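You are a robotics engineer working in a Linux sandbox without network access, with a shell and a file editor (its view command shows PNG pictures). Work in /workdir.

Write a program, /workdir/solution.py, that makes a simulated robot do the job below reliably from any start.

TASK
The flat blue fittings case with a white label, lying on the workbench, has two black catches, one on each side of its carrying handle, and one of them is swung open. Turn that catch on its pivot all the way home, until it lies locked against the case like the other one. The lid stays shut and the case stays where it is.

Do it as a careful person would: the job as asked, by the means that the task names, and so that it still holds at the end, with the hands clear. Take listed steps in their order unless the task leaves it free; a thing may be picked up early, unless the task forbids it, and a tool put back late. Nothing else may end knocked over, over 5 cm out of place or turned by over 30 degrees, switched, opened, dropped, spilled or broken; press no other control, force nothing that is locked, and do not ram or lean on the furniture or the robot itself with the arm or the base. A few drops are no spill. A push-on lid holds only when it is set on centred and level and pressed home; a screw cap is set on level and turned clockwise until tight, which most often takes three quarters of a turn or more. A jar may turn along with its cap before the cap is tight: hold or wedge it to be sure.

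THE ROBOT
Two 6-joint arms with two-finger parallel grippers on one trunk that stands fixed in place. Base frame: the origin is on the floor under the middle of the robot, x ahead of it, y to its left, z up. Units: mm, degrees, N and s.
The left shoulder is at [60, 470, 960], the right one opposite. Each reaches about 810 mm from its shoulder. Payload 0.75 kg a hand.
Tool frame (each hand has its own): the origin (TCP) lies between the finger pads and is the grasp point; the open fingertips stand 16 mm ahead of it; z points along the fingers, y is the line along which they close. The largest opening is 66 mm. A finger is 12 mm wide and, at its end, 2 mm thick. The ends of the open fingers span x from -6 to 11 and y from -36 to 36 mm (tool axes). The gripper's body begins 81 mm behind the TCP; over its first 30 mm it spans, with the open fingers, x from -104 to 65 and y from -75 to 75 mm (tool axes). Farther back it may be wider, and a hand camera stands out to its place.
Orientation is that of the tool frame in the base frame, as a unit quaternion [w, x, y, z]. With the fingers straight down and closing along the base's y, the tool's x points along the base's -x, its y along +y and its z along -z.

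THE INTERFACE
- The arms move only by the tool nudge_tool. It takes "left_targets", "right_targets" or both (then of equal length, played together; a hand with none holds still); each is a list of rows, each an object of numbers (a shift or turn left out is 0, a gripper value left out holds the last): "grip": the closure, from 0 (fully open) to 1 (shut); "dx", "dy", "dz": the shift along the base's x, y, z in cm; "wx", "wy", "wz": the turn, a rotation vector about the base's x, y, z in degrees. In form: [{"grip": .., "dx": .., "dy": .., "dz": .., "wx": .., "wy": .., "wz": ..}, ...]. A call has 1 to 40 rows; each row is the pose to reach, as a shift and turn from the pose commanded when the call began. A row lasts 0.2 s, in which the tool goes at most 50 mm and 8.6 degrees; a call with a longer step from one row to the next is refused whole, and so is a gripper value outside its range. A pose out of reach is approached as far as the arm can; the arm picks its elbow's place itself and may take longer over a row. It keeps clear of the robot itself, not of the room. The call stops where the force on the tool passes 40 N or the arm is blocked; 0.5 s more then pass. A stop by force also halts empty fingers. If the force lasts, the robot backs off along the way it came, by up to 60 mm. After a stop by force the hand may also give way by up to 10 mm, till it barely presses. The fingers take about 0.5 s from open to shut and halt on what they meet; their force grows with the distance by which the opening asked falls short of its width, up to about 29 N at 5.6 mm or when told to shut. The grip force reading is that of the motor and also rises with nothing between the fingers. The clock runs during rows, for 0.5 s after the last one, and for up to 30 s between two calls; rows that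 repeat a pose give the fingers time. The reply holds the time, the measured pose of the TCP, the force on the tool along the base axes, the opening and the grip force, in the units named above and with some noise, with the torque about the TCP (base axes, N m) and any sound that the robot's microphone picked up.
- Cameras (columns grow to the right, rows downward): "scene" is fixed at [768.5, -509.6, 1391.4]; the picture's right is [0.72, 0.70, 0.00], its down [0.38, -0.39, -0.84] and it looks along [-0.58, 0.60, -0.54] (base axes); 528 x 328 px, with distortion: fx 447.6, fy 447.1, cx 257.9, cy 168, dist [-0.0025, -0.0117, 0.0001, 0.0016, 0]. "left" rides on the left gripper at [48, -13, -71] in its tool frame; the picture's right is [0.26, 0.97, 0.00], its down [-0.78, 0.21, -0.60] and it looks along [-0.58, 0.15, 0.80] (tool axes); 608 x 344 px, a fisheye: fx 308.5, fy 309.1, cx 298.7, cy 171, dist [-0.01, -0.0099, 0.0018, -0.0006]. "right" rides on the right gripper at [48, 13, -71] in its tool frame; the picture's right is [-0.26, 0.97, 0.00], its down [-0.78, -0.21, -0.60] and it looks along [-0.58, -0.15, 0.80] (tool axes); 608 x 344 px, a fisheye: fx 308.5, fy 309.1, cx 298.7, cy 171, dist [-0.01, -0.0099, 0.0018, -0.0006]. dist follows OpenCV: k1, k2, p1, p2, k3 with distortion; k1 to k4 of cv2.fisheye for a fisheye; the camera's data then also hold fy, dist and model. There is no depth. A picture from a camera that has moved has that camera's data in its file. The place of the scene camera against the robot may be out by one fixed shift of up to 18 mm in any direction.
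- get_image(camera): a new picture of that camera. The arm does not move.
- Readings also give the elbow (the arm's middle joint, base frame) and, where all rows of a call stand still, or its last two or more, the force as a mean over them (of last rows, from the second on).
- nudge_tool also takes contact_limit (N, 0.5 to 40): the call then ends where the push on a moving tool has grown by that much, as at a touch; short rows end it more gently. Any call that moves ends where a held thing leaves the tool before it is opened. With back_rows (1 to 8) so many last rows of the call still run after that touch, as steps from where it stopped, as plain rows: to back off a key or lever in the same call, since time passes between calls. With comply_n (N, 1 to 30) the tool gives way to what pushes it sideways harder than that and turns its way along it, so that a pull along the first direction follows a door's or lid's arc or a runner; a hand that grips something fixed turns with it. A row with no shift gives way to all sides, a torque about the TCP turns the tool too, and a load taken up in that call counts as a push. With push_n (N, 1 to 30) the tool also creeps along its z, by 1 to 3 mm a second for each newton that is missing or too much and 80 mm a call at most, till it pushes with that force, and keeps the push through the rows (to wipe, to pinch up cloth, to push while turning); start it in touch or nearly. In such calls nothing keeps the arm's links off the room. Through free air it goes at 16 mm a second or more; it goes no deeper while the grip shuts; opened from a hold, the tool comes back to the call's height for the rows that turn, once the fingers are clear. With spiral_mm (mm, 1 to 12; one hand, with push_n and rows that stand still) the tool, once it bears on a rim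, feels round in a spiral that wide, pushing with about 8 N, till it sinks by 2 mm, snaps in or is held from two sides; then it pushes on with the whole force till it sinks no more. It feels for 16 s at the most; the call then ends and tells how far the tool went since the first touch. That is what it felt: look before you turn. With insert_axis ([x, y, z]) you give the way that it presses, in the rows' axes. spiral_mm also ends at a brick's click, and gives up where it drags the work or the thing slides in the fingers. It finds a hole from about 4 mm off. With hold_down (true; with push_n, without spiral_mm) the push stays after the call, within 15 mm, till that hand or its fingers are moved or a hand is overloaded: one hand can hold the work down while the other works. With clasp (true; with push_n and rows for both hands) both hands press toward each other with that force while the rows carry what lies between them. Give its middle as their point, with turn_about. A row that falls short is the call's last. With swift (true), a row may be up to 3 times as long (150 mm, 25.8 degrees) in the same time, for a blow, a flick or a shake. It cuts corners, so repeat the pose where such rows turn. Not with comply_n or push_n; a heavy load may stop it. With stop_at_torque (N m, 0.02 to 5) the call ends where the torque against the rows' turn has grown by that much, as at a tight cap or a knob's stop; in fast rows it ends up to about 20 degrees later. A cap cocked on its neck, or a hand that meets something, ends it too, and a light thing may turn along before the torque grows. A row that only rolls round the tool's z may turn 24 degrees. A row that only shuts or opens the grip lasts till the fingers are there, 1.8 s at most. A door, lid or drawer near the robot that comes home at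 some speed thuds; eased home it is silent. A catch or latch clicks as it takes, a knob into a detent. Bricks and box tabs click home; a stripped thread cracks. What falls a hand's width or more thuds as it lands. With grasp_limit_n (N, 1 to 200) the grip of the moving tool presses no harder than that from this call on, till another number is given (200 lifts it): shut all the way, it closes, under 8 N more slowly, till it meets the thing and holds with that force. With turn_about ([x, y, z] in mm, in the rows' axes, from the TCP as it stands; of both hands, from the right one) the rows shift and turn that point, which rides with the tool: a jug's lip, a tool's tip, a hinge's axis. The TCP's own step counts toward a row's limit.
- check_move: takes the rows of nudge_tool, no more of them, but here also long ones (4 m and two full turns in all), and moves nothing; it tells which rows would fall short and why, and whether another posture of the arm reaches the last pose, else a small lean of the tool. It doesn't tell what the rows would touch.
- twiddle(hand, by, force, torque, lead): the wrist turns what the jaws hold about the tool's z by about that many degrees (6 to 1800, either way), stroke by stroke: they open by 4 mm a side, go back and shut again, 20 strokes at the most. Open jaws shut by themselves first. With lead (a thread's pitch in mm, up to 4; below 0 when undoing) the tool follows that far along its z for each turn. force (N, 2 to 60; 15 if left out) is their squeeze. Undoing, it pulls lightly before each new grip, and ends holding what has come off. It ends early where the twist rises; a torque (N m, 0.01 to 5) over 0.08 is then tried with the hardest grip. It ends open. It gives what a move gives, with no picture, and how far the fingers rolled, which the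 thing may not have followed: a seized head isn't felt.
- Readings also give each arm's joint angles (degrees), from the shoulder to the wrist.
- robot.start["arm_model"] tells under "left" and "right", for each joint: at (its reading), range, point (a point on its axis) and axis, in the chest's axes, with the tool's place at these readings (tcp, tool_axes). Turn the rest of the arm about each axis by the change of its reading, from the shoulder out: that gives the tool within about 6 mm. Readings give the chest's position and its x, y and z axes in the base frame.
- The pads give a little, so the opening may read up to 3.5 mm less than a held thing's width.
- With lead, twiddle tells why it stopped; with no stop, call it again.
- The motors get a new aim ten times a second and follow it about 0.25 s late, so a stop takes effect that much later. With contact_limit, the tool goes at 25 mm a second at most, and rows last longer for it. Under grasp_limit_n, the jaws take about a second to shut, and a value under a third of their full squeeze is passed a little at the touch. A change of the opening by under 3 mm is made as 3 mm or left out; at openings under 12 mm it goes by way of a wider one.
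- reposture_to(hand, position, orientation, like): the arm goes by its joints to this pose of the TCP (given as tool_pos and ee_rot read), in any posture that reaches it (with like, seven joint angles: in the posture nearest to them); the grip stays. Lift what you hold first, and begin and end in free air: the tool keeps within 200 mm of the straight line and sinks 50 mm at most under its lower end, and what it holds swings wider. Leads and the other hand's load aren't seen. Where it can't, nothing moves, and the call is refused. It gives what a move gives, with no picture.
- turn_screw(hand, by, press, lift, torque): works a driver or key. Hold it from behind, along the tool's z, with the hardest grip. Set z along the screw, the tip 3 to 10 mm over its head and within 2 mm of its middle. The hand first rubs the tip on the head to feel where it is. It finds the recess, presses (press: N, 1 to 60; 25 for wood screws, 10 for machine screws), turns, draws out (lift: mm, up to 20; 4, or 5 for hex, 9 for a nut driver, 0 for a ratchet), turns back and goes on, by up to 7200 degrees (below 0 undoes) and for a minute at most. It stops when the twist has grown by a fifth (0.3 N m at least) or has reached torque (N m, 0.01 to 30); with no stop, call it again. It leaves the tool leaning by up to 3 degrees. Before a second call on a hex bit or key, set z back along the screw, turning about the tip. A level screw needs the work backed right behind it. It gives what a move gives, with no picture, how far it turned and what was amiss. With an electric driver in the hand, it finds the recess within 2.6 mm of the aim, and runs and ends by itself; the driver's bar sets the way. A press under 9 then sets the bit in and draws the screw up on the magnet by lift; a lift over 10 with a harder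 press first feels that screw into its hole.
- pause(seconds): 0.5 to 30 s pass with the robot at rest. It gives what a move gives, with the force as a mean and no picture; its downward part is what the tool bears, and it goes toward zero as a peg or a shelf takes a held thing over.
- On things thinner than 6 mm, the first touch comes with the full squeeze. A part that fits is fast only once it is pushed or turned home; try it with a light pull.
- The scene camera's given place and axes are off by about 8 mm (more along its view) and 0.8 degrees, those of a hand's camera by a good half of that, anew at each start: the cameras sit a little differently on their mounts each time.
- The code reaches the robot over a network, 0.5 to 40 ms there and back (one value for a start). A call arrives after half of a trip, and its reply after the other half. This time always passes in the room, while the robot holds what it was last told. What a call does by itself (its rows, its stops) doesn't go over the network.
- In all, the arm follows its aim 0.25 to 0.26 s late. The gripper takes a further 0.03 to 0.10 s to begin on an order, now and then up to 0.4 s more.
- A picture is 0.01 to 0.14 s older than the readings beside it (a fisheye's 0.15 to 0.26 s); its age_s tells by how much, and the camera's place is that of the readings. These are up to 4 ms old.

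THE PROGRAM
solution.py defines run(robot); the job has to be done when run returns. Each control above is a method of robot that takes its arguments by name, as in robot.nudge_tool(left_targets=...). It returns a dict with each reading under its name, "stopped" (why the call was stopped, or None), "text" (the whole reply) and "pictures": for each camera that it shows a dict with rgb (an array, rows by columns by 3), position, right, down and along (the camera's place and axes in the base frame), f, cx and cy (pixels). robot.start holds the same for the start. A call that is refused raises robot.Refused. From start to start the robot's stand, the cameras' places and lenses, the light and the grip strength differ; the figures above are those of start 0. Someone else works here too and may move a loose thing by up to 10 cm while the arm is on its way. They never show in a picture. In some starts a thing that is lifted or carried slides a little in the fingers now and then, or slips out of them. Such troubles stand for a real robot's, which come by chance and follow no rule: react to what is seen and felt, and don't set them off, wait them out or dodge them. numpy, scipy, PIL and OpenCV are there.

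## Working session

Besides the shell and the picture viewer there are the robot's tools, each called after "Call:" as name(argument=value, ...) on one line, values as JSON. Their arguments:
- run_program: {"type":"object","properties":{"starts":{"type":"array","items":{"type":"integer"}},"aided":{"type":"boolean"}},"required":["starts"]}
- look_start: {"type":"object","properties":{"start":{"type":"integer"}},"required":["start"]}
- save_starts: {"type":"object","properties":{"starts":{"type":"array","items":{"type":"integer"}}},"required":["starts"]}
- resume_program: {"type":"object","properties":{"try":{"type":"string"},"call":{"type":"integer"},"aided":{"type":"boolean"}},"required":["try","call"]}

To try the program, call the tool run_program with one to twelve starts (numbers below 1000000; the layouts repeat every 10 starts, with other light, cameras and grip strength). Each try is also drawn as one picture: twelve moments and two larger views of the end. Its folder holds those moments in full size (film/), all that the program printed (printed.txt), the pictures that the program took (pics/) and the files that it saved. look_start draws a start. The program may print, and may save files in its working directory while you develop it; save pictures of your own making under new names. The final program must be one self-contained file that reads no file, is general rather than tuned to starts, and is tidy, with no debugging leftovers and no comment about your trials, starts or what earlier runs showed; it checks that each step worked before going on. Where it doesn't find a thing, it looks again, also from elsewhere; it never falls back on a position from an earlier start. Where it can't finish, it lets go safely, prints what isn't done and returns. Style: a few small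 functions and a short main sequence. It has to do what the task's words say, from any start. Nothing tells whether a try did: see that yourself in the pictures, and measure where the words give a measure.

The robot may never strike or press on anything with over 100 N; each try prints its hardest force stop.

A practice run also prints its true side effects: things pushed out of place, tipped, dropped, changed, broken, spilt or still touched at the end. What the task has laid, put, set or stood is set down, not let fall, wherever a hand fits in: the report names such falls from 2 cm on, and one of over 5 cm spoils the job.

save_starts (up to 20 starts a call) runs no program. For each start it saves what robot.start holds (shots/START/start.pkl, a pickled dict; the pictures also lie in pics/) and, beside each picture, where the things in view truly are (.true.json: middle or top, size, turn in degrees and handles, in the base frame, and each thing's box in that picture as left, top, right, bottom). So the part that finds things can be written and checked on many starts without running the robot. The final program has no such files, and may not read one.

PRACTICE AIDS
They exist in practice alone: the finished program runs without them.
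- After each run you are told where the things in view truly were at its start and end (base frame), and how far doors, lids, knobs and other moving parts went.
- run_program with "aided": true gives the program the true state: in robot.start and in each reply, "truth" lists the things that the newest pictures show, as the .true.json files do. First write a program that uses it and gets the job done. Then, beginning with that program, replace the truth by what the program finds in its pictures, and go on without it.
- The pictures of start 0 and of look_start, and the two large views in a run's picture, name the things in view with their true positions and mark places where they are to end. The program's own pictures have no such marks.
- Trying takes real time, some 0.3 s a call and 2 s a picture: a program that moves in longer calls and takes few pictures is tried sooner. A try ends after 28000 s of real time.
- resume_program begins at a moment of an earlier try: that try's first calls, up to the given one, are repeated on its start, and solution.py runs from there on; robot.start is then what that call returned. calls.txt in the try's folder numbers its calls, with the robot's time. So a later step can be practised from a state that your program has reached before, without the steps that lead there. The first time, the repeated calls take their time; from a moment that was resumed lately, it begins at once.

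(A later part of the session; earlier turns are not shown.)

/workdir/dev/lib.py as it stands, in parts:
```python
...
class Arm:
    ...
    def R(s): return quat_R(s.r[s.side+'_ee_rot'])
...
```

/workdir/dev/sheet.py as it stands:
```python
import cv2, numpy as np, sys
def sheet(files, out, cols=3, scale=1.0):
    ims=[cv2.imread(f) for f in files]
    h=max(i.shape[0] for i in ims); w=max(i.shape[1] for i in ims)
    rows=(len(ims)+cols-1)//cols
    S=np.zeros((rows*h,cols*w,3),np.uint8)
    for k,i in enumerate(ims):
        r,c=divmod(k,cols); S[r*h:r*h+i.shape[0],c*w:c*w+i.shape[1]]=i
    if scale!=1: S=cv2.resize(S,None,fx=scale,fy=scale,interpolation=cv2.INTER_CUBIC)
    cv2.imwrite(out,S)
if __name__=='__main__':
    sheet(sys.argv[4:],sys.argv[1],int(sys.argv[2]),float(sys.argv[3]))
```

```bash
cd /workdir; head -95 runs/006_start4/printed.txt | cut -c1-220; python3 dev/sheet.py dev/a.png 3 1 $(ls runs/006_start4/pics/*.png | tail -n +4)
```

```text
right t 2.6 p [ 615.4 -156.7 1034.8] F [-19.6 -11.1  -5.6] stopped None {}
    err [-2.4 -0.2 -3.7] [0.2 0.9 0.4] [30.2, 34.1, 0.0, 52.3, -3.0, 56.5, 5.8]
right t 4.0 p [ 645.1 -130.7  955.4] F [-23.9 -15.2  -3.2] stopped None {}
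    err [-2.7 -4.2 -5.1] [0.1 1.  0.3] [31.0, 45.7, 0.0, 46.6, -3.8, 50.7, 7.2]
right t 7.6 p [ 654.5 -124.6  948.8] F [15.4  7.8 29.2] stopped None {}
time: 7.6
left_tool_pos: [267.2, 111.9, 1065.2]
left_ee_rot: [-0.002, 0.001, 1.0, 0.004]
left_wrist_force: [1.7, -2.0, 1.7]
left_mean force: [1.45, -1.62, 1.74]
left_ft_torque: [0.19, 0.15, -0.01]
left_width: 66.0
left_grasp_force: 0.0
left_joint angles: [60.0, 11.1, 0.0, 74.7, 0.0, 94.8, 59.8]
left_elbow: [117.9, 369.1, 1243.0]
right_tool_pos: [654.5, -124.6, 948.8]
right_ee_rot: [0.358, -0.202, 0.907, 0.089]
right_wrist_force: [15.4, 7.8, 29.2]
right_mean force: [10.18, 5.72, 19.95]
right_still pressing with: 25
right_ft_torque: [-0.23, 0.55, -0.02]
right_width: 0.0
right_grasp_force: 20.2
right_joint angles: [31.1, 44.7, 0.0, 52.5, -4.8, 39.8, 8.3]
right_elbow: [277.0, -338.8, 1130.9]
right joints allow a turn about the tool's z of: [160.0, -180.0]
chest position: [-0.7, -0.0, 960.1]
chest axes: [[1.0, 0.0, 0.0008], [0.0, 1.0, 0.0], [-0.0008, 0.0, 1.0]]
    tip [-324.8  162.2  159.4] catch 70.0 case ([695.0, -146.0, 887.0], -91.0) hold [654.5, -124.6, 948.8] [15.4, 7.8, 29.2] []
left t 10.3 p [450.   18.9 980.1] F [-0.2 -0.9  5.8] stopped None {}
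    err [-3.2 -0.   4.7] [-0.5  0.3 -0.7] [54.1, 21.2, 0.0, 94.2, -60.0, 17.4, 69.5]
left t 11.9 p [498.4 -12.6 903.7] F [-10.1  10.9   6.1] stopped None {}
    err [-4.8  3.5 -1.7] [ 0.2  0.9 -0.7] [51.7, 37.4, 0.0, 82.0, -68.0, 14.1, 76.7]
left t 12.8 p [504.  -17.2 884.2] F [-10.1  10.5   7.5] stopped None {}
    err [-4.2  3.9 -3.2] [ 0.3  0.6 -0.9] [51.5, 40.5, 0.0, 80.4, -73.9, 13.4, 82.4]
left t 13.8 p [507.6 -22.2 887.7] F [-10.3  12.2   4.9] stopped None {}
    err [-4.8  2.7 -2.8] [-0.1  0.8 -1.1] [51.4, 41.2, 0.0, 78.4, -68.8, 13.4, 77.2]
left t 14.9 p [544.9 -42.6 887. ] F [-12.1  17.4   4.5] stopped None {}
    err [-4.5  2.3 -3.5] [-0.   0.8 -1.1] [49.7, 49.0, 0.0, 63.4, -43.3, 16.3, 50.1]
left t 15.9 p [545.8 -42.  887.1] F [-7.7 10.4  3.2] stopped None {}
    err [-4.   1.4 -3.8] [-0.1  0.8 -1. ] [49.6, 49.0, 0.0, 63.3, -43.2, 16.3, 50.1]
    tip [-37.7  -1.2  -8.4] catch 70.0 case ([697.0, -145.0, 887.0], -91.0) hold None None ['taken']
left t 17.8 p [543.1 -37.7 880.8] F [ -0.3   1.9 -10.4] stopped None {}
    err [ -5.5   3.4 -36.5] [ 2.   2.5 -1.1] [49.5, 49.0, 0.0, 63.2, -37.1, 18.3, 43.6]
    tip [-40.5   3.3 -15.4] catch 70.0 case ([697.0, -145.0, 887.0], -91.0) hold [655.7, -123.8, 948.8] [12.4, 7.0, 31.6] []
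left t 19.0 p [543.5 -37.7 887.4] F [-0.4  0.6 -8.1] stopped None {}
    err [ -6.    3.4 -36.4] [ 1.9  2.5 -1.1] [49.5, 48.4, 0.0, 63.0, -35.5, 18.9, 41.8]
    tip [-40.2   3.3  -8.8] catch 70.0 case ([697.0, -145.0, 887.0], -91.0) hold [655.8, -123.8, 948.7] [9.4, 5.6, 33.3] []
left t 20.1 p [546.  -37.9 893.4] F [-1.   0.6 -8.5] stopped None {}
    err [ -5.6   3.2 -36.7] [ 2.   2.5 -1.1] [49.3, 48.3, 0.0, 61.8, -33.2, 19.9, 39.4]
    tip [-37.6   3.1  -2.8] catch 70.0 case ([697.0, -145.0, 887.0], -91.0) hold [655.8, -123.8, 948.7] [8.0, 4.6, 32.2] []
left t 21.2 p [549.7 -38.  900.7] F [-2.1  2.2 -8.5] stopped None {}
    err [ -5.    3.1 -35.2] [ 1.8  2.4 -1.1] [49.0, 48.3, 0.0, 60.6, -31.0, 20.7, 36.9]
    tip [-33.9   3.    4.5] catch 70.0 case ([697.0, -145.0, 887.0], -91.0) hold [655.8, -123.7, 948.8] [6.4, 4.2, 30.8] []
left t 22.4 p [555.  -39.4 912.8] F [-4.7  6.2 -5.6] stopped None {}
    err [ -3.7   1.7 -28.2] [ 1.4  2.1 -0.9] [48.7, 48.2, 0.0, 58.4, -28.3, 22.0, 34.0]
    tip [-28.6   1.6  16.8] catch 70.0 case ([697.0, -145.0, 887.0], -91.0) hold [655.8, -123.7, 948.8] [5.7, 3.4, 30.3] []
left t 23.5 p [560.3 -39.  923.3] F [-9.   8.6 -3.9] stopped None {}
    err [ -3.3   2.1 -22.1] [ 1.   1.8 -1. ] [48.3, 48.2, 0.0, 56.7, -26.2, 23.0, 31.6]
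    tip [-23.3   1.9  27.4] catch 70.0 case ([697.0, -145.0, 887.0], -91.0) hold [655.8, -123.7, 948.8] [3.8, 2.5, 31.6] []
left t 24.9 p [565.8 -38.9 932. ] F [-16.8  18.1   1.8] stopped None {}
    err [-3.3  2.2 -4.9] [ 0.3  1.  -0.8] [47.9, 48.2, 0.0, 55.6, -25.9, 22.9, 31.2]
    tip [-17.6   2.   36.4] catch 70.0 case ([697.0, -145.0, 887.0], -91.0) hold [655.9, -123.7, 948.7] [1.4, 0.9, 31.5] []
left t 26.0 p [571.6 -39.9 935. ] F [-18.1  21.    1.1] stopped None {}
    err [-3.6  1.2 -4.4] [ 0.   0.8 -1. ] [47.5, 49.1, 0.0, 53.5, -23.8, 23.4, 28.8]
    tip [-11.9   0.9  39.5] catch 70.0 case ([697.0, -145.0, 887.0], -91.0) hold [656.0, -123.6, 948.7] [1.1, 0.4, 30.7] []
left t 27.1 p [575.4 -40.9 934.8] F [-18.5  21.4   0.3] stopped None {}
    err [-3.8  0.2 -4.6] [-0.   0.9 -1.1] [47.2, 50.0, 0.0, 51.9, -22.7, 23.9, 27.5]
    tip [-8.1 -0.1 39.2] catch 70.0 case ([697.0, -144.0, 887.0], -91.0) hold [656.0, -123.6, 948.7] [-0.1, 0.5, 30.5] []
left t 28.3 p [580.3 -40.3 934.9] F [-18.9  21.    0. ] stopped None {}
    err [-2.9  0.8 -4.5] [-0.1  0.8 -1. ] [46.8, 50.9, 0.0, 50.2, -21.3, 24.5, 26.0]
    tip [-3.2  0.5 39.4] catch 70.0 case ([697.0, -144.0, 887.0], -91.0) hold [656.0, -123.6, 948.7] [-0.5, -0.5, 30.8] []
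left t 29.4 p [584.3 -39.6 935.1] F [-19.9  22.   -1.1] stopped None {}
    err [-2.9  1.5 -4.3] [-0.   0.8 -0.9] [46.5, 51.5, 0.0, 48.8, -20.2, 25.2, 24.7]
    tip [ 0.9  1.2 39.6] catch 70.0 case ([697.0, -144.0, 887.0], -91.0) hold [656.1, -123.5, 948.7] [8.4, 5.0, 34.7] []
left t 30.5 p [588.2 -40.4 935.2] F [-20.8  22.4   0.6] stopped None {}
    err [-3.   0.7 -4.2] [-0.1  0.8 -1. ] [46.2, 52.5, 0.0, 47.1, -19.2, 25.8, 23.5]
    tip [ 4.7  0.4 39.7] catch 70.0 case ([697.0, -144.0, 887.0], -91.0) hold [656.1, -123.4, 948.7] [8.0, 4.5, 33.0] []
left t 31.7 p [592.2 -39.8 935. ] F [-21.5  23.   -0.3] stopped None {}
    err [-3.   1.3 -4.4] [-0.   0.8 -0.9] [45.9, 53.3, 0.0, 45.5, -18.1, 26.5, 22.2]
    tip [ 8.8  1.  39.5] catch 70.0 case ([697.0, -144.0, 887.0], -91.0) hold [656.1, -123.4, 948.7] [7.2, 4.4, 33.6] []
left t 32.8 p [596.3 -40.2 935.3] F [-22.2  22.7  -0.9] stopped None {}
    err [-2.9  0.9 -4.1] [-0.1  0.9 -1. ] [45.7, 54.3, 0.0, 43.5, -17.1, 27.3, 21.0]
    tip [12.8  0.6 39.7] catch 70.0 case ([698.0, -144.0, 887.0], -91.0) hold [656.1, -123.4, 948.7] [5.0, 2.8, 33.2] []
left t 34.0 p [599.9 -40.5 934.1] F [-22.8  23.2  -0.5] stopped None {}
    err [-3.3  0.6 -5.3] [-0.   0.8 -1.1] [45.4, 55.3, 0.0, 41.7, -16.1, 28.0, 19.9]
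    tip [16.4  0.3 38.6] catch 70.0 case ([698.0, -144.0, 887.0], -91.0) hold [656.1, -123.4, 948.7] [4.1, 1.7, 32.4] []
left t 35.1 p [601.9 -41.3 934.3] F [-26.5  26.3  -0.3] stopped None {}
    err [-5.3 -0.2 -5.1] [-0.1  1.1 -1.1] [45.3, 56.2, 0.0, 39.8, -15.1, 29.0, 19.0]
    tip [18.4 -0.5 38.7] catch 70.0 case ([698.0, -144.0, 887.0], -91.0) hold [656.2, -123.5, 948.7] [-3.5, -1.9, 29.5] []
left t 36.3 p [601.7 -45.8 935.7] F [-0.9  1.  -0.5] stopped stopped in row 3 (left hand): the force on the tool passed its limit at 40 N (the readings are from after the stop); the commanded pose is now the measured one
    err [-9.5 -4.7 -3.7] [-0.1  1.2 -1.5] [45.5, 57.3, 0.0, 37.5, -14.0, 30.2, 17.9]
    tip [18.1 -5.1 40.1] catch 70.0 case ([699.0, -145.0, 887.0], -91.0) hold [657.0, -123.5, 949.4] [1.5, 0.8, 0.9] []
time: 36.3
left_tool_pos: [601.7, -45.8, 935.7]
```

View /workdir/dev/a.png

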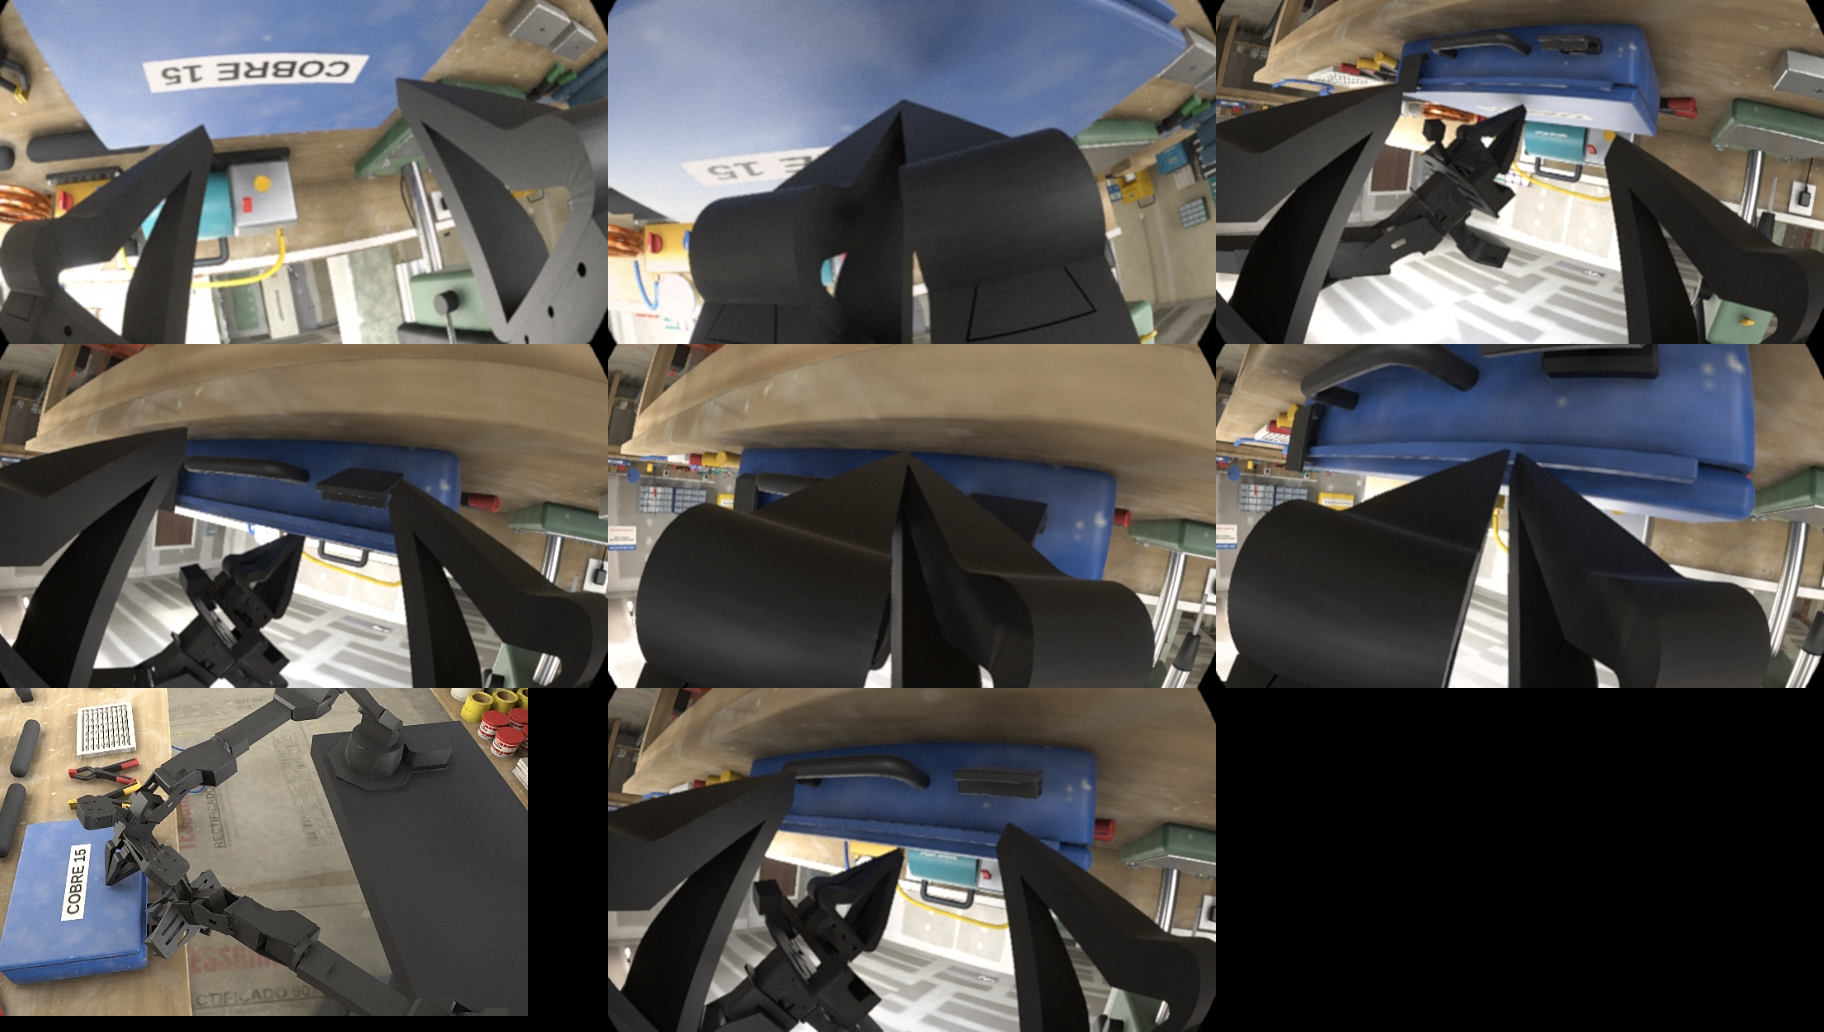

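View /workdir/runs/006_start4/film.png

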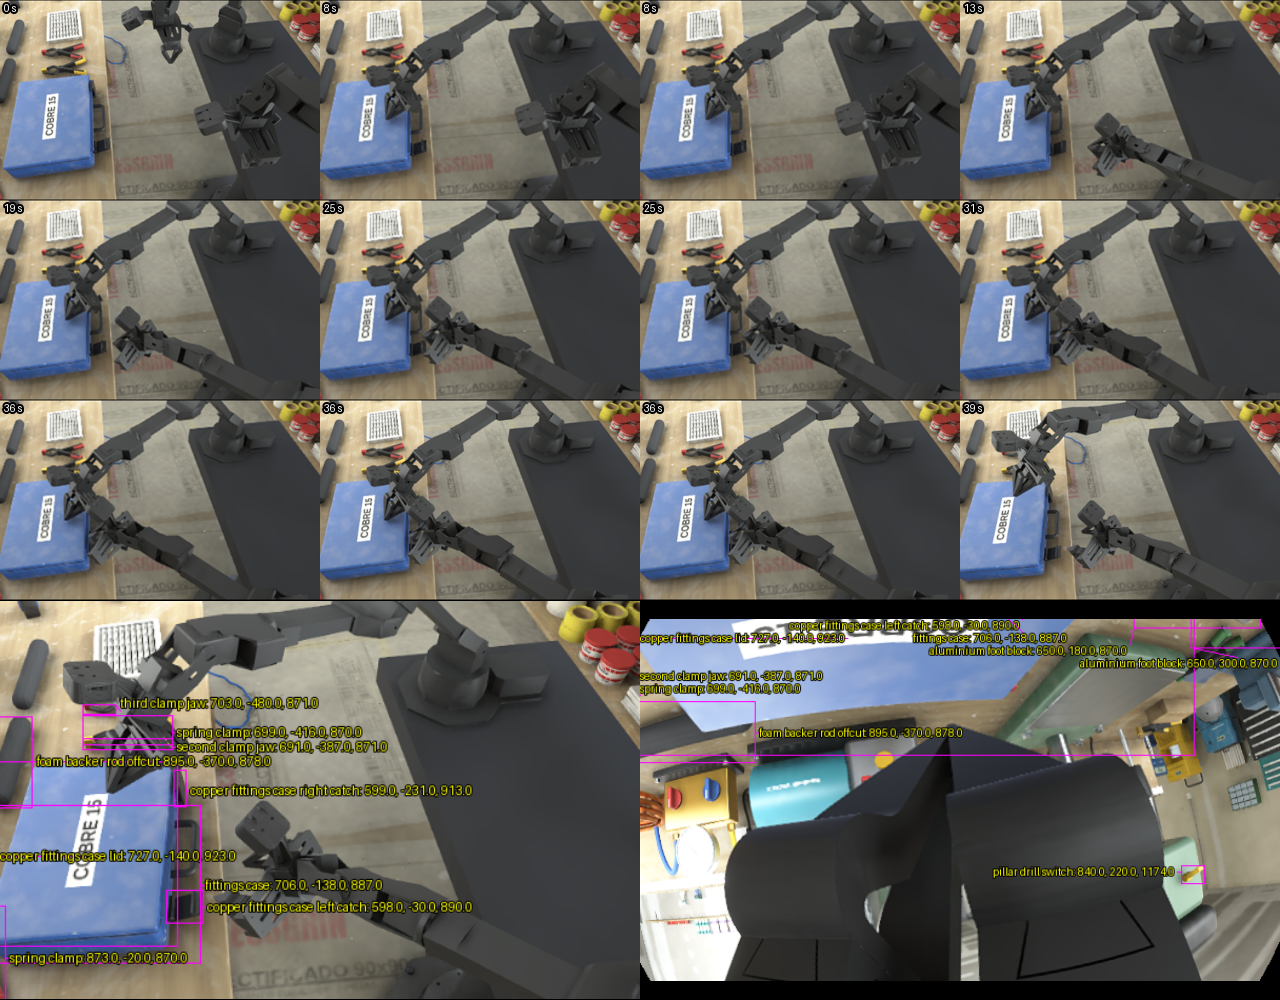

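```bash
cd /workdir; cat > dev/vis.py <<'E'
import numpy as np, cv2
from scipy.spatial.transform import Rotation as Rot
from scipy.ndimage import map_coordinates
from scipy.optimize import least_squares

def rot(v): return Rot.from_rotvec(v, degrees=True).as_matrix()
def axes(pic): return np.array([pic['right'],pic['down'],pic['along']],float).T
def project(pic,c):
    """camera-frame points to pixels"""
    r=np.hypot(c[...,0],c[...,1])+1e-9
    k=pic['dist']
    if pic['model']=='fisheye':
        t=np.arctan2(r,c[...,2]); t2=t*t
        s=t*(1+t2*(k[0]+t2*(k[1]+t2*(k[2]+t2*k[3]))))/r
    else:
        z=np.maximum(c[...,2],1e-3); r2=np.minimum((r/z)**2,1); s=(1+k[0]*r2+k[1]*r2*r2)/z
    return np.stack([pic['cx']+pic['f']*s*c[...,0],pic['cy']+pic['fy']*s*c[...,1]],-1)
def rays(pic,uv):
    x=(uv[...,0]-pic['cx'])/pic['f']; y=(uv[...,1]-pic['cy'])/pic['fy']
    d=np.hypot(x,y)+1e-9; k=pic['dist']; t=d
    for _ in range(5):
        t2=t*t; t=d/(1+t2*(k[0]+t2*(k[1]+t2*(k[2]+t2*k[3]))))
    return np.stack([np.sin(t)*x/d,np.sin(t)*y/d,np.cos(t)],-1)
E
cat > dev/ba.py <<'E'
import sys; sys.path.insert(0,'dev')
from vis import *
import pickle
L=pickle.load(open('runs/004_start0/log.pkl','rb'))
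pics=[r['pictures']['right'] for r in L]
O=np.array([550,-200,860.])
def wire(c,h,R=np.eye(3),o=np.zeros(3)):
    out=[]
    for a in range(3):
        b,d=(a+1)%3,(a+2)%3
        for s in (-1,1):
            for t in (-1,1):
                p=np.zeros((40,3)); p[:,a]=np.linspace(-1,1,40)*h[a]; p[:,b]=s*h[b]; p[:,d]=t*h[d]
                out.append((p+c)@R.T+o)
    return out
W=wire([110,0,27.5],[110,150,27.5])+wire([110,0,63.5],[110,150,7.5])+wire([-3,0,59],[3,138,3])
for y,a in ((100,70),(-100,0)):
    W+=wire([-9,0,22],[2,18,24],rot([0,-a,0]),np.array([-4,y,30]))
W+=wire([-39,0,28],[6,56,6])
ims=[]
for i in (0,1,2,3,7,10):
    p=pics[i]; im=cv2.resize(p['rgb'][...,::-1].copy(),None,fx=1.5,fy=1.5,interpolation=cv2.INTER_CUBIC)
    for w in W:
        uv=project(p,(w+O-p['position'])@axes(p))
        cv2.polylines(im,[np.round((uv+.5)*1.5*16-8).astype(np.int32)],False,(0,255,0),1,cv2.LINE_AA,4)
    ims.append(im)
cv2.imwrite('dev/a.png',np.vstack([np.hstack(ims[i:i+2]) for i in (0,2,4)]))
E
python3 dev/ba.py
```

```text
(no output)
```

View /workdir/dev/a.png

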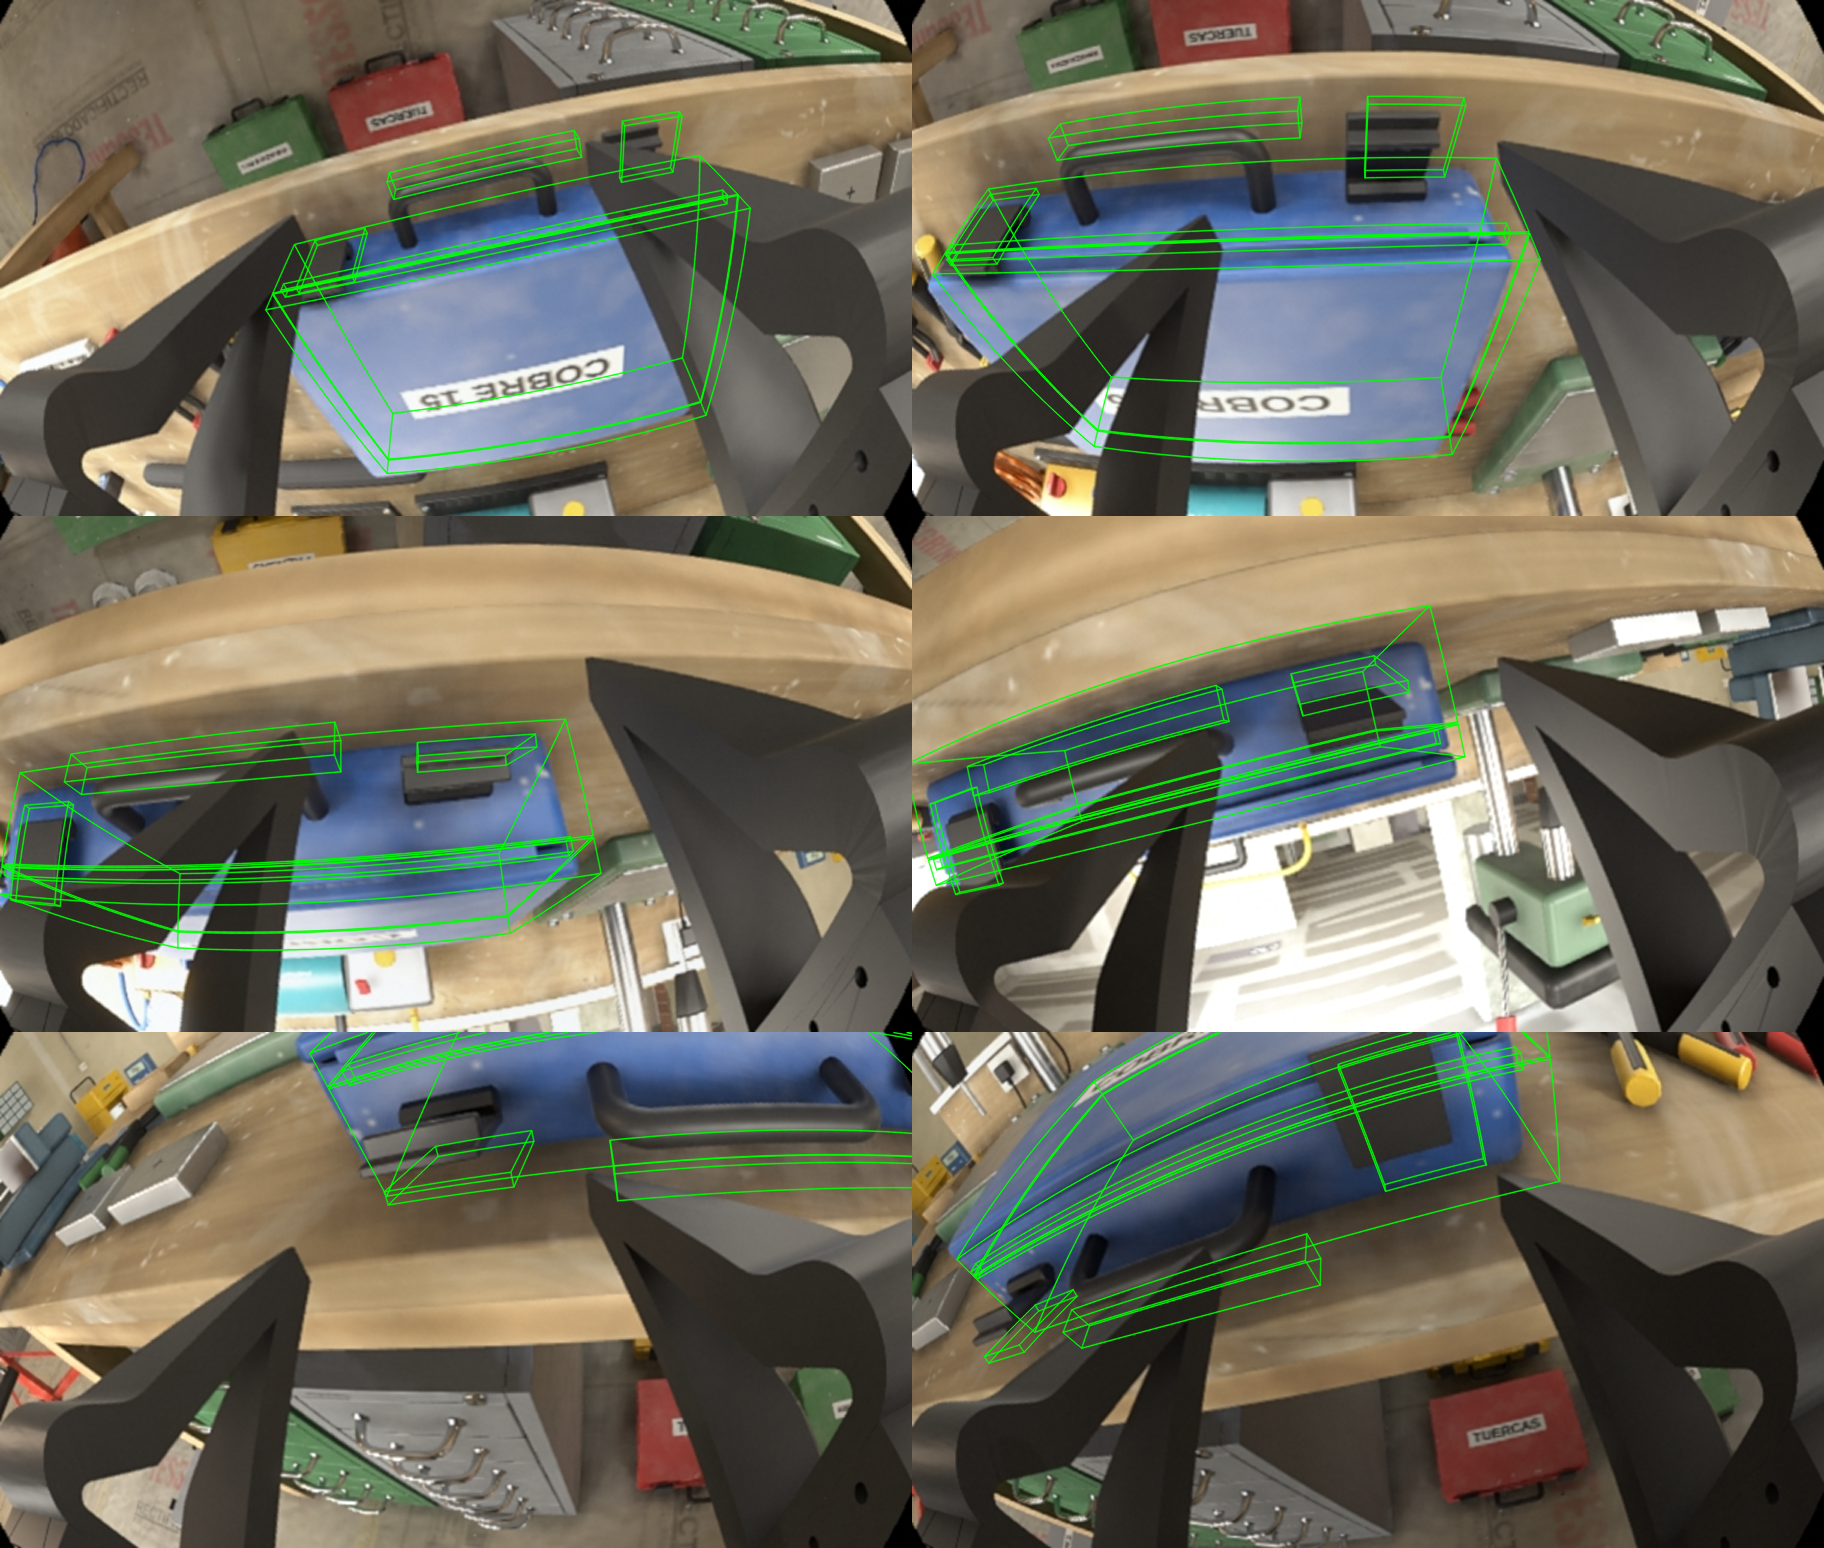

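```bash
cd /workdir; cat >> dev/vis.py <<'E'

from itertools import product
CORNERS=np.array(list(product((-1,1),repeat=3)),float)
BALL=np.array([v for v in product((-1,0,1),repeat=3) if any(v)],float); BALL/=np.linalg.norm(BALL,axis=1)[:,None]
def block(lo,hi,r=0):
    lo,hi=np.array(lo,float),np.array(hi,float)
    c=(lo+hi)/2+CORNERS*((hi-lo)/2-r)
    return (c[:,None]+r*BALL).reshape(-1,3) if r else c
def rod(a,b,r): return np.vstack([np.array(a)+r*BALL,np.array(b)+r*BALL])
D=dict(depth=220,top=71,r=5,rimx=6,rimy=138,rimz0=56,rimz1=62,cw=18,po=11,pi=7,p0=-2,p1=46,hk0=34,hk1=38,hkx=2,kn=5,hx=39,hy=50,hz=28,hr=6,hc=10,lx=0,ly=150,lbx0=90,lbx1=130,lby=70)
BLUE,BLACK,WHITE=1,2,3
def parts(angles,D=D):
    d=type('d',(),D)
    P=[(BLUE,block([0,-150,0],[d.depth,150,55],d.r)),(BLUE,block([-d.lx,-d.ly,56],[d.depth+d.lx,d.ly,d.top],d.r)),(BLUE,block([-d.rimx,-d.rimy,d.rimz0],[0,d.rimy,d.rimz1]))]
    P.append((WHITE,block([d.lbx0,-d.lby,d.top-.01],[d.lbx1,d.lby,d.top])))
    path=[(0,-d.hy),(-d.hx+d.hc,-d.hy),(-d.hx+.3*d.hc,-d.hy+.3*d.hc),(-d.hx,-d.hy+d.hc)]
    path=[(x,y,d.hz) for x,y in path]; path+=[(x,-y,z) for x,y,z in path[::-1]]
    for a,b in zip(path,path[1:]):
        v=rod(a,b,d.hr); v[:,0]=np.minimum(v[:,0],0); P.append((BLACK,v))
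    for s,a in zip((1,-1),angles):
        for v in (block([-d.po,-d.cw,d.p0],[-d.pi,d.cw,d.p1]),block([-d.pi,-d.cw,d.hk0],[d.hkx,d.cw,d.hk1]),
                  np.array([[d.kn*np.cos(t),y,d.kn*np.sin(t)] for t in np.arange(8)*np.pi/4 for y in (-d.cw,d.cw)])):
            P.append((BLACK,v@rot([0,-a,0]).T+[-4,100*s,30]))
    return P
def outline(c):
    """indices (i,j) and fractions of dense points round the hull of camera-frame points"""
    m=c.mean(0); m/=np.linalg.norm(m)
    u=np.cross(m,[0.01,1,0.02]); u/=np.linalg.norm(u); v=np.cross(m,u)
    flat=np.stack([c@u,c@v],1)/np.maximum(c@m,1)[:,None]
    h=cv2.convexHull(flat.astype(np.float32),returnPoints=False)[:,0]
    I,J,T=[],[],[]
    for i,j in zip(h,np.roll(h,-1)):
        n=int(np.linalg.norm(flat[i]-flat[j])*100)+1
        I+=[i]*n; J+=[j]*n; T+=list((np.arange(n)+.5)/n)
    return np.array(I),np.array(J),np.array(T)[:,None]
def draw(pic,P,R,t):
    """R,t: case to camera"""
    lab=np.zeros(pic['rgb'].shape[:2],np.uint8); out=[]
    for k,(kind,v) in enumerate(P):
        I,J,T=outline(v@R.T+t)
        X=v[I]*(1-T)+v[J]*T; c=X@R.T+t
        uv=project(pic,c); tan=project(pic,c+.01*(v[J]-v[I])@R.T)-uv
        n=np.stack([tan[:,1],-tan[:,0]],1); n/=np.linalg.norm(n,axis=1)[:,None]+1e-12
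        poly=project(pic,np.stack([v[I]*(1-T0)+v[J]*T0 for T0 in (T-T[np.searchsorted(np.cumsum(np.r_[0,np.diff(I)!=0]),np.cumsum(np.r_[0,np.diff(I)!=0]))],)])[0]@R.T+t)
        cv2.fillPoly(lab,[np.round(poly*16).astype(np.int32)],kind,shift=4)
        out.append((np.full(len(I),kind),X,uv,n,np.full(len(I),k),I,J,T))
    return lab,[np.concatenate(a) for a in zip(*out)]
def sample(img,uv,order=1,cval=0): return map_coordinates(img,[uv[...,1],uv[...,0]],order=order,cval=cval)
def blueness(pic):
    f=pic['rgb'].astype(np.float32); return f[...,2]-f[...,0]
LEVEL=np.array([-1,2,0,0])
def matches(pic,P,R,t,reach,mask=None):
    lab,(kind,X,uv,n,K,I,J,T)=draw(pic,P,R,t)
    ins=sample(lab,uv-1.8*n,0,9); outs=sample(lab,uv+2.2*n,0,9)
    ok=(ins==kind)&(outs!=kind)&(outs!=9)&((kind!=BLUE)|(outs==0))
    if mask is not None: ok&=sample(mask,uv,0,1)==0
    kind,X,uv,n,K,I,J,T,outs=[a[ok] for a in (kind,X,uv,n,K,I,J,T,outs)]
    s=np.arange(-reach-1,reach+1.1,.5)
    b=cv2.GaussianBlur(blueness(pic),(0,0),.8)
    prof=map_coordinates(b,[(uv[:,None]+s[:,None]*n[:,None])[...,1],(uv[:,None]+s[:,None]*n[:,None])[...,0]],order=1,mode='nearest')
    g=(prof[:,4:]-prof[:,:-4])*np.sign(LEVEL[outs]-LEVEL[kind])[:,None]
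    k=g.argmax(1); gm=g.max(1)
    w=np.maximum(g-.6*gm[:,None],0)*(abs(np.arange(g.shape[1])-k[:,None])<=4)
    off=(w*s[2:-2]).sum(1)/(w.sum(1)+1e-9)
    good=(gm>6)&(k>0)&(k<g.shape[1]-1)
    return dict(X=X[good],uv=(uv+off[:,None]*n)[good],n=n[good],K=K[good],I=I[good],J=J[good],T=T[good],total=len(X),off=off[good],lab=lab)
def shift(pic,P,R,t,mask=None,far=50):
    lab,_=draw(pic,P,R,t)
    ring=cv2.dilate(lab,np.ones((25,25),np.uint8))>0
    tpl=np.where(lab==BLUE,1.,-1.*ring).astype(np.float32)
    b=np.clip((blueness(pic)-20)/20,-1,1)
    if mask is not None: b[mask>0]=0
    sc=cv2.matchTemplate(cv2.copyMakeBorder(b,far,far,far,far,cv2.BORDER_CONSTANT,value=0),tpl,cv2.TM_CCORR)
    du,dv=np.array(cv2.minMaxLoc(sc)[3])-far
    Q=rot(np.degrees([-dv/pic['f'],du/pic['f'],0]))
    return Q@R,Q@t
def fit(pic,P,R,t,mask=None,reaches=(14,10,6,4,3,3)):
    for reach in reaches:
        m=matches(pic,P,R,t,reach,mask)
        def res(x): return np.r_[((project(pic,m['X']@(R@rot(x[:3])).T+t+x[3:])-m['uv'])*m['n']).sum(1),x[:3]*.5,x[3:]*.1]
        x=least_squares(res,np.zeros(6),loss='cauchy',f_scale=reach/4).x
        R,t=R@rot(x[:3]),t+x[3:]
    m['res']=res(x)[:-6]
    return R,t,m
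FINGER=[[-6,33,16],[11,33,16],[11,36,16],[-6,36,16],[-25,33,-50],[22,33,-30],[22,62,-35],[-25,62,-50],[22,33,-65],[22,66,-60]]
def overlay(pic,P,R,t,m=None,s=1.5):
    im=cv2.resize(pic['rgb'][...,::-1].copy(),None,fx=s,fy=s,interpolation=cv2.INTER_CUBIC)
    lab,(kind,X,uv,n,*_)=draw(pic,P,R,t)
    ins=sample(lab,uv-1.8*n,0,9); outs=sample(lab,uv+2.2*n,0,9)
    for p in uv[(ins==kind)&(outs!=kind)]: cv2.circle(im,tuple(np.round(((p+.5)*s-.5)*16).astype(int)),10,(0,255,0),-1,cv2.LINE_AA,4)
    if m:
        for p in m['uv'][abs(m['res'])>1.5]: cv2.circle(im,tuple(np.round(((p+.5)*s-.5)*16).astype(int)),10,(0,0,255),-1,cv2.LINE_AA,4)
    return im
E
cat > dev/ba.py <<'E'
import sys; sys.path.insert(0,'dev')
from vis import *
import pickle
L=pickle.load(open('runs/004_start0/log.pkl','rb'))
pics=[r['pictures']['right'] for r in L]
pics=[pics[i] for i in (0,1,2,3,4,6,7,9,10,11)]
O=np.array([550,-200,860.])
poses=[]
for p in pics:
    A=axes(p); R,t=A.T,A.T@(O-p['position'])
    P=parts((70,0))
    R,t=shift(p,P,R,t); R,t,m=fit(p,P,R,t); poses.append((R,t))
keys=[k for k in D]
for it in range(5):
    P=parts((70,0),D)
    M=[matches(p,P,R,t,6 if it<2 else 3) for p,(R,t) in zip(pics,poses)]
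    def res(x):
        DD={k:D[k]+x[i] for i,k in enumerate(keys)}
        P=parts((70,0),DD); off=np.cumsum([0]+[len(v) for _,v in P]); V=np.vstack([v for _,v in P])
        out=[x[:len(keys)]*.5]
        for i,(p,(R,t),m) in enumerate(zip(pics,poses,M)):
            y=x[len(keys)+6*i:][:6]
            X=V[off[m['K']]+m['I']]*(1-m['T'])+V[off[m['K']]+m['J']]*m['T']
            out.append(((project(p,X@(R@rot(y[:3])).T+t+y[3:])-m['uv'])*m['n']).sum(1))
        return np.concatenate(out)
    s=least_squares(res,np.zeros(len(keys)+6*len(pics)),loss='cauchy',f_scale=1.,max_nfev=15); x=s.x
    for i,k in enumerate(keys): D[k]+=x[i]
    poses=[(R@rot(x[len(keys)+6*i:][:3]),t+x[len(keys)+6*i+3:][:3]) for i,(R,t) in enumerate(poses)]
    print(np.median(abs(s.fun)),{k:round(float(v),1) for k,v in D.items()})
P=parts((70,0),D); ims=[]
for p,(R,t) in zip(pics,poses):
    R,t,m=fit(p,P,R,t,reaches=(3,))
    A=axes(p); cam=O-R.T@t
    print('true-read cam pos',np.round(cam-p['position'],1),'rot',np.round(Rot.from_matrix(R.T@A.T).as_rotvec(degrees=True),1),len(m['X']),m['total'],np.median(abs(m['res'])).round(2))
    ims.append(overlay(p,P,R,t,m))
cv2.imwrite('dev/a.png',np.vstack([np.hstack([ims[i],ims[j]]) for i,j in ((0,1),(2,3),(6,8))]))
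E
time python3 dev/ba.py
```

```text
0.3443792807783783 {'depth': 229.4, 'top': 70.2, 'r': 6.3, 'rimx': 3.0, 'rimy': 139.8, 'rimz0': 56.4, 'rimz1': 58.2, 'cw': 18.0, 'po': 10.5, 'pi': 7.2, 'p0': -1.9, 'p1': 44.1, 'hk0': 33.8, 'hk1': 37.0, 'hkx': 0.1, 'kn': 3.2, 'hx': 34.6, 'hy': 46.7, 'hz': 28.0, 'hr': 6.1, 'hc': 8.3, 'lx': -2.4, 'ly': 152.6, 'lbx0': 94.9, 'lbx1': 131.8, 'lby': 76.7}
0.29912943522906743 {'depth': 228.0, 'top': 70.5, 'r': 7.7, 'rimx': 1.0, 'rimy': 143.7, 'rimz0': 57.1, 'rimz1': 55.3, 'cw': 17.8, 'po': 9.7, 'pi': 6.4, 'p0': -1.7, 'p1': 44.1, 'hk0': 33.6, 'hk1': 37.3, 'hkx': 0.9, 'kn': 3.7, 'hx': 34.6, 'hy': 45.0, 'hz': 29.0, 'hr': 6.0, 'hc': 9.5, 'lx': -1.2, 'ly': 152.6, 'lbx0': 94.1, 'lbx1': 130.8, 'lby': 80.6}
0.2891451947252722 {'depth': 228.1, 'top': 70.4, 'r': 7.0, 'rimx': -1.9, 'rimy': 147.1, 'rimz0': 53.8, 'rimz1': 55.7, 'cw': 17.8, 'po': 10.2, 'pi': 7.0, 'p0': -1.9, 'p1': 43.9, 'hk0': 33.3, 'hk1': 37.2, 'hkx': 0.3, 'kn': 3.3, 'hx': 34.6, 'hy': 45.0, 'hz': 28.5, 'hr': 6.1, 'hc': 9.7, 'lx': -1.2, 'ly': 152.5, 'lbx0': 93.7, 'lbx1': 130.4, 'lby': 80.8}
0.3008935144800174 {'depth': 228.3, 'top': 70.1, 'r': 7.1, 'rimx': -1.9, 'rimy': 146.6, 'rimz0': 53.2, 'rimz1': 54.9, 'cw': 17.8, 'po': 10.3, 'pi': 6.9, 'p0': -1.8, 'p1': 43.9, 'hk0': 33.2, 'hk1': 37.1, 'hkx': 0.2, 'kn': 3.2, 'hx': 34.6, 'hy': 45.0, 'hz': 28.4, 'hr': 6.1, 'hc': 9.9, 'lx': -1.4, 'ly': 152.6, 'lbx0': 94.3, 'lbx1': 131.1, 'lby': 80.9}
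0.2880682480497741 {'depth': 228.5, 'top': 70.4, 'r': 7.0, 'rimx': -3.0, 'rimy': 146.7, 'rimz0': 51.8, 'rimz1': 54.3, 'cw': 17.8, 'po': 10.3, 'pi': 7.0, 'p0': -1.7, 'p1': 44.0, 'hk0': 33.2, 'hk1': 37.2, 'hkx': 0.2, 'kn': 3.2, 'hx': 34.7, 'hy': 45.1, 'hz': 28.4, 'hr': 6.1, 'hc': 10.0, 'lx': -1.2, 'ly': 152.6, 'lbx0': 93.8, 'lbx1': 130.6, 'lby': 80.8}
true-read cam pos [-6.6 -0.6  0.3] rot [ 2.6 -0.7  0.9] 506 687 0.2
true-read cam pos [-4.9  0.3  1.6] rot [2.4 0.1 0.9] 702 832 0.32
true-read cam pos [-5.   2.1  2.1] rot [2.  0.9 0.6] 545 772 0.29
true-read cam pos [-9.3 -1.2 -0.1] rot [0.3 3.2 0.5] 495 731 0.17
true-read cam pos [-9.3 -4.8  1.1] rot [-0.9  4.8 -0.4] 564 741 0.57
true-read cam pos [-3.6 -7.  -3.4] rot [-0.3  1.3 -0.3] 393 459 0.24
true-read cam pos [-4.4 -7.5 -2.6] rot [-0.4  1.3 -0.5] 396 469 0.32
true-read cam pos [ 0.7 -7.1 16.1] rot [-6.5  3.7 -1.1] 133 473 0.66
true-read cam pos [-5.2 -5.3 -2.6] rot [-0.7  1.5 -1.1] 564 652 0.3
true-read cam pos [-2.5 -5.3 -3.5] rot [-0.9  1.7 -1.4] 519 585 0.25
real	0m9.752s
user	0m16.637s
sys	0m0.229s
```

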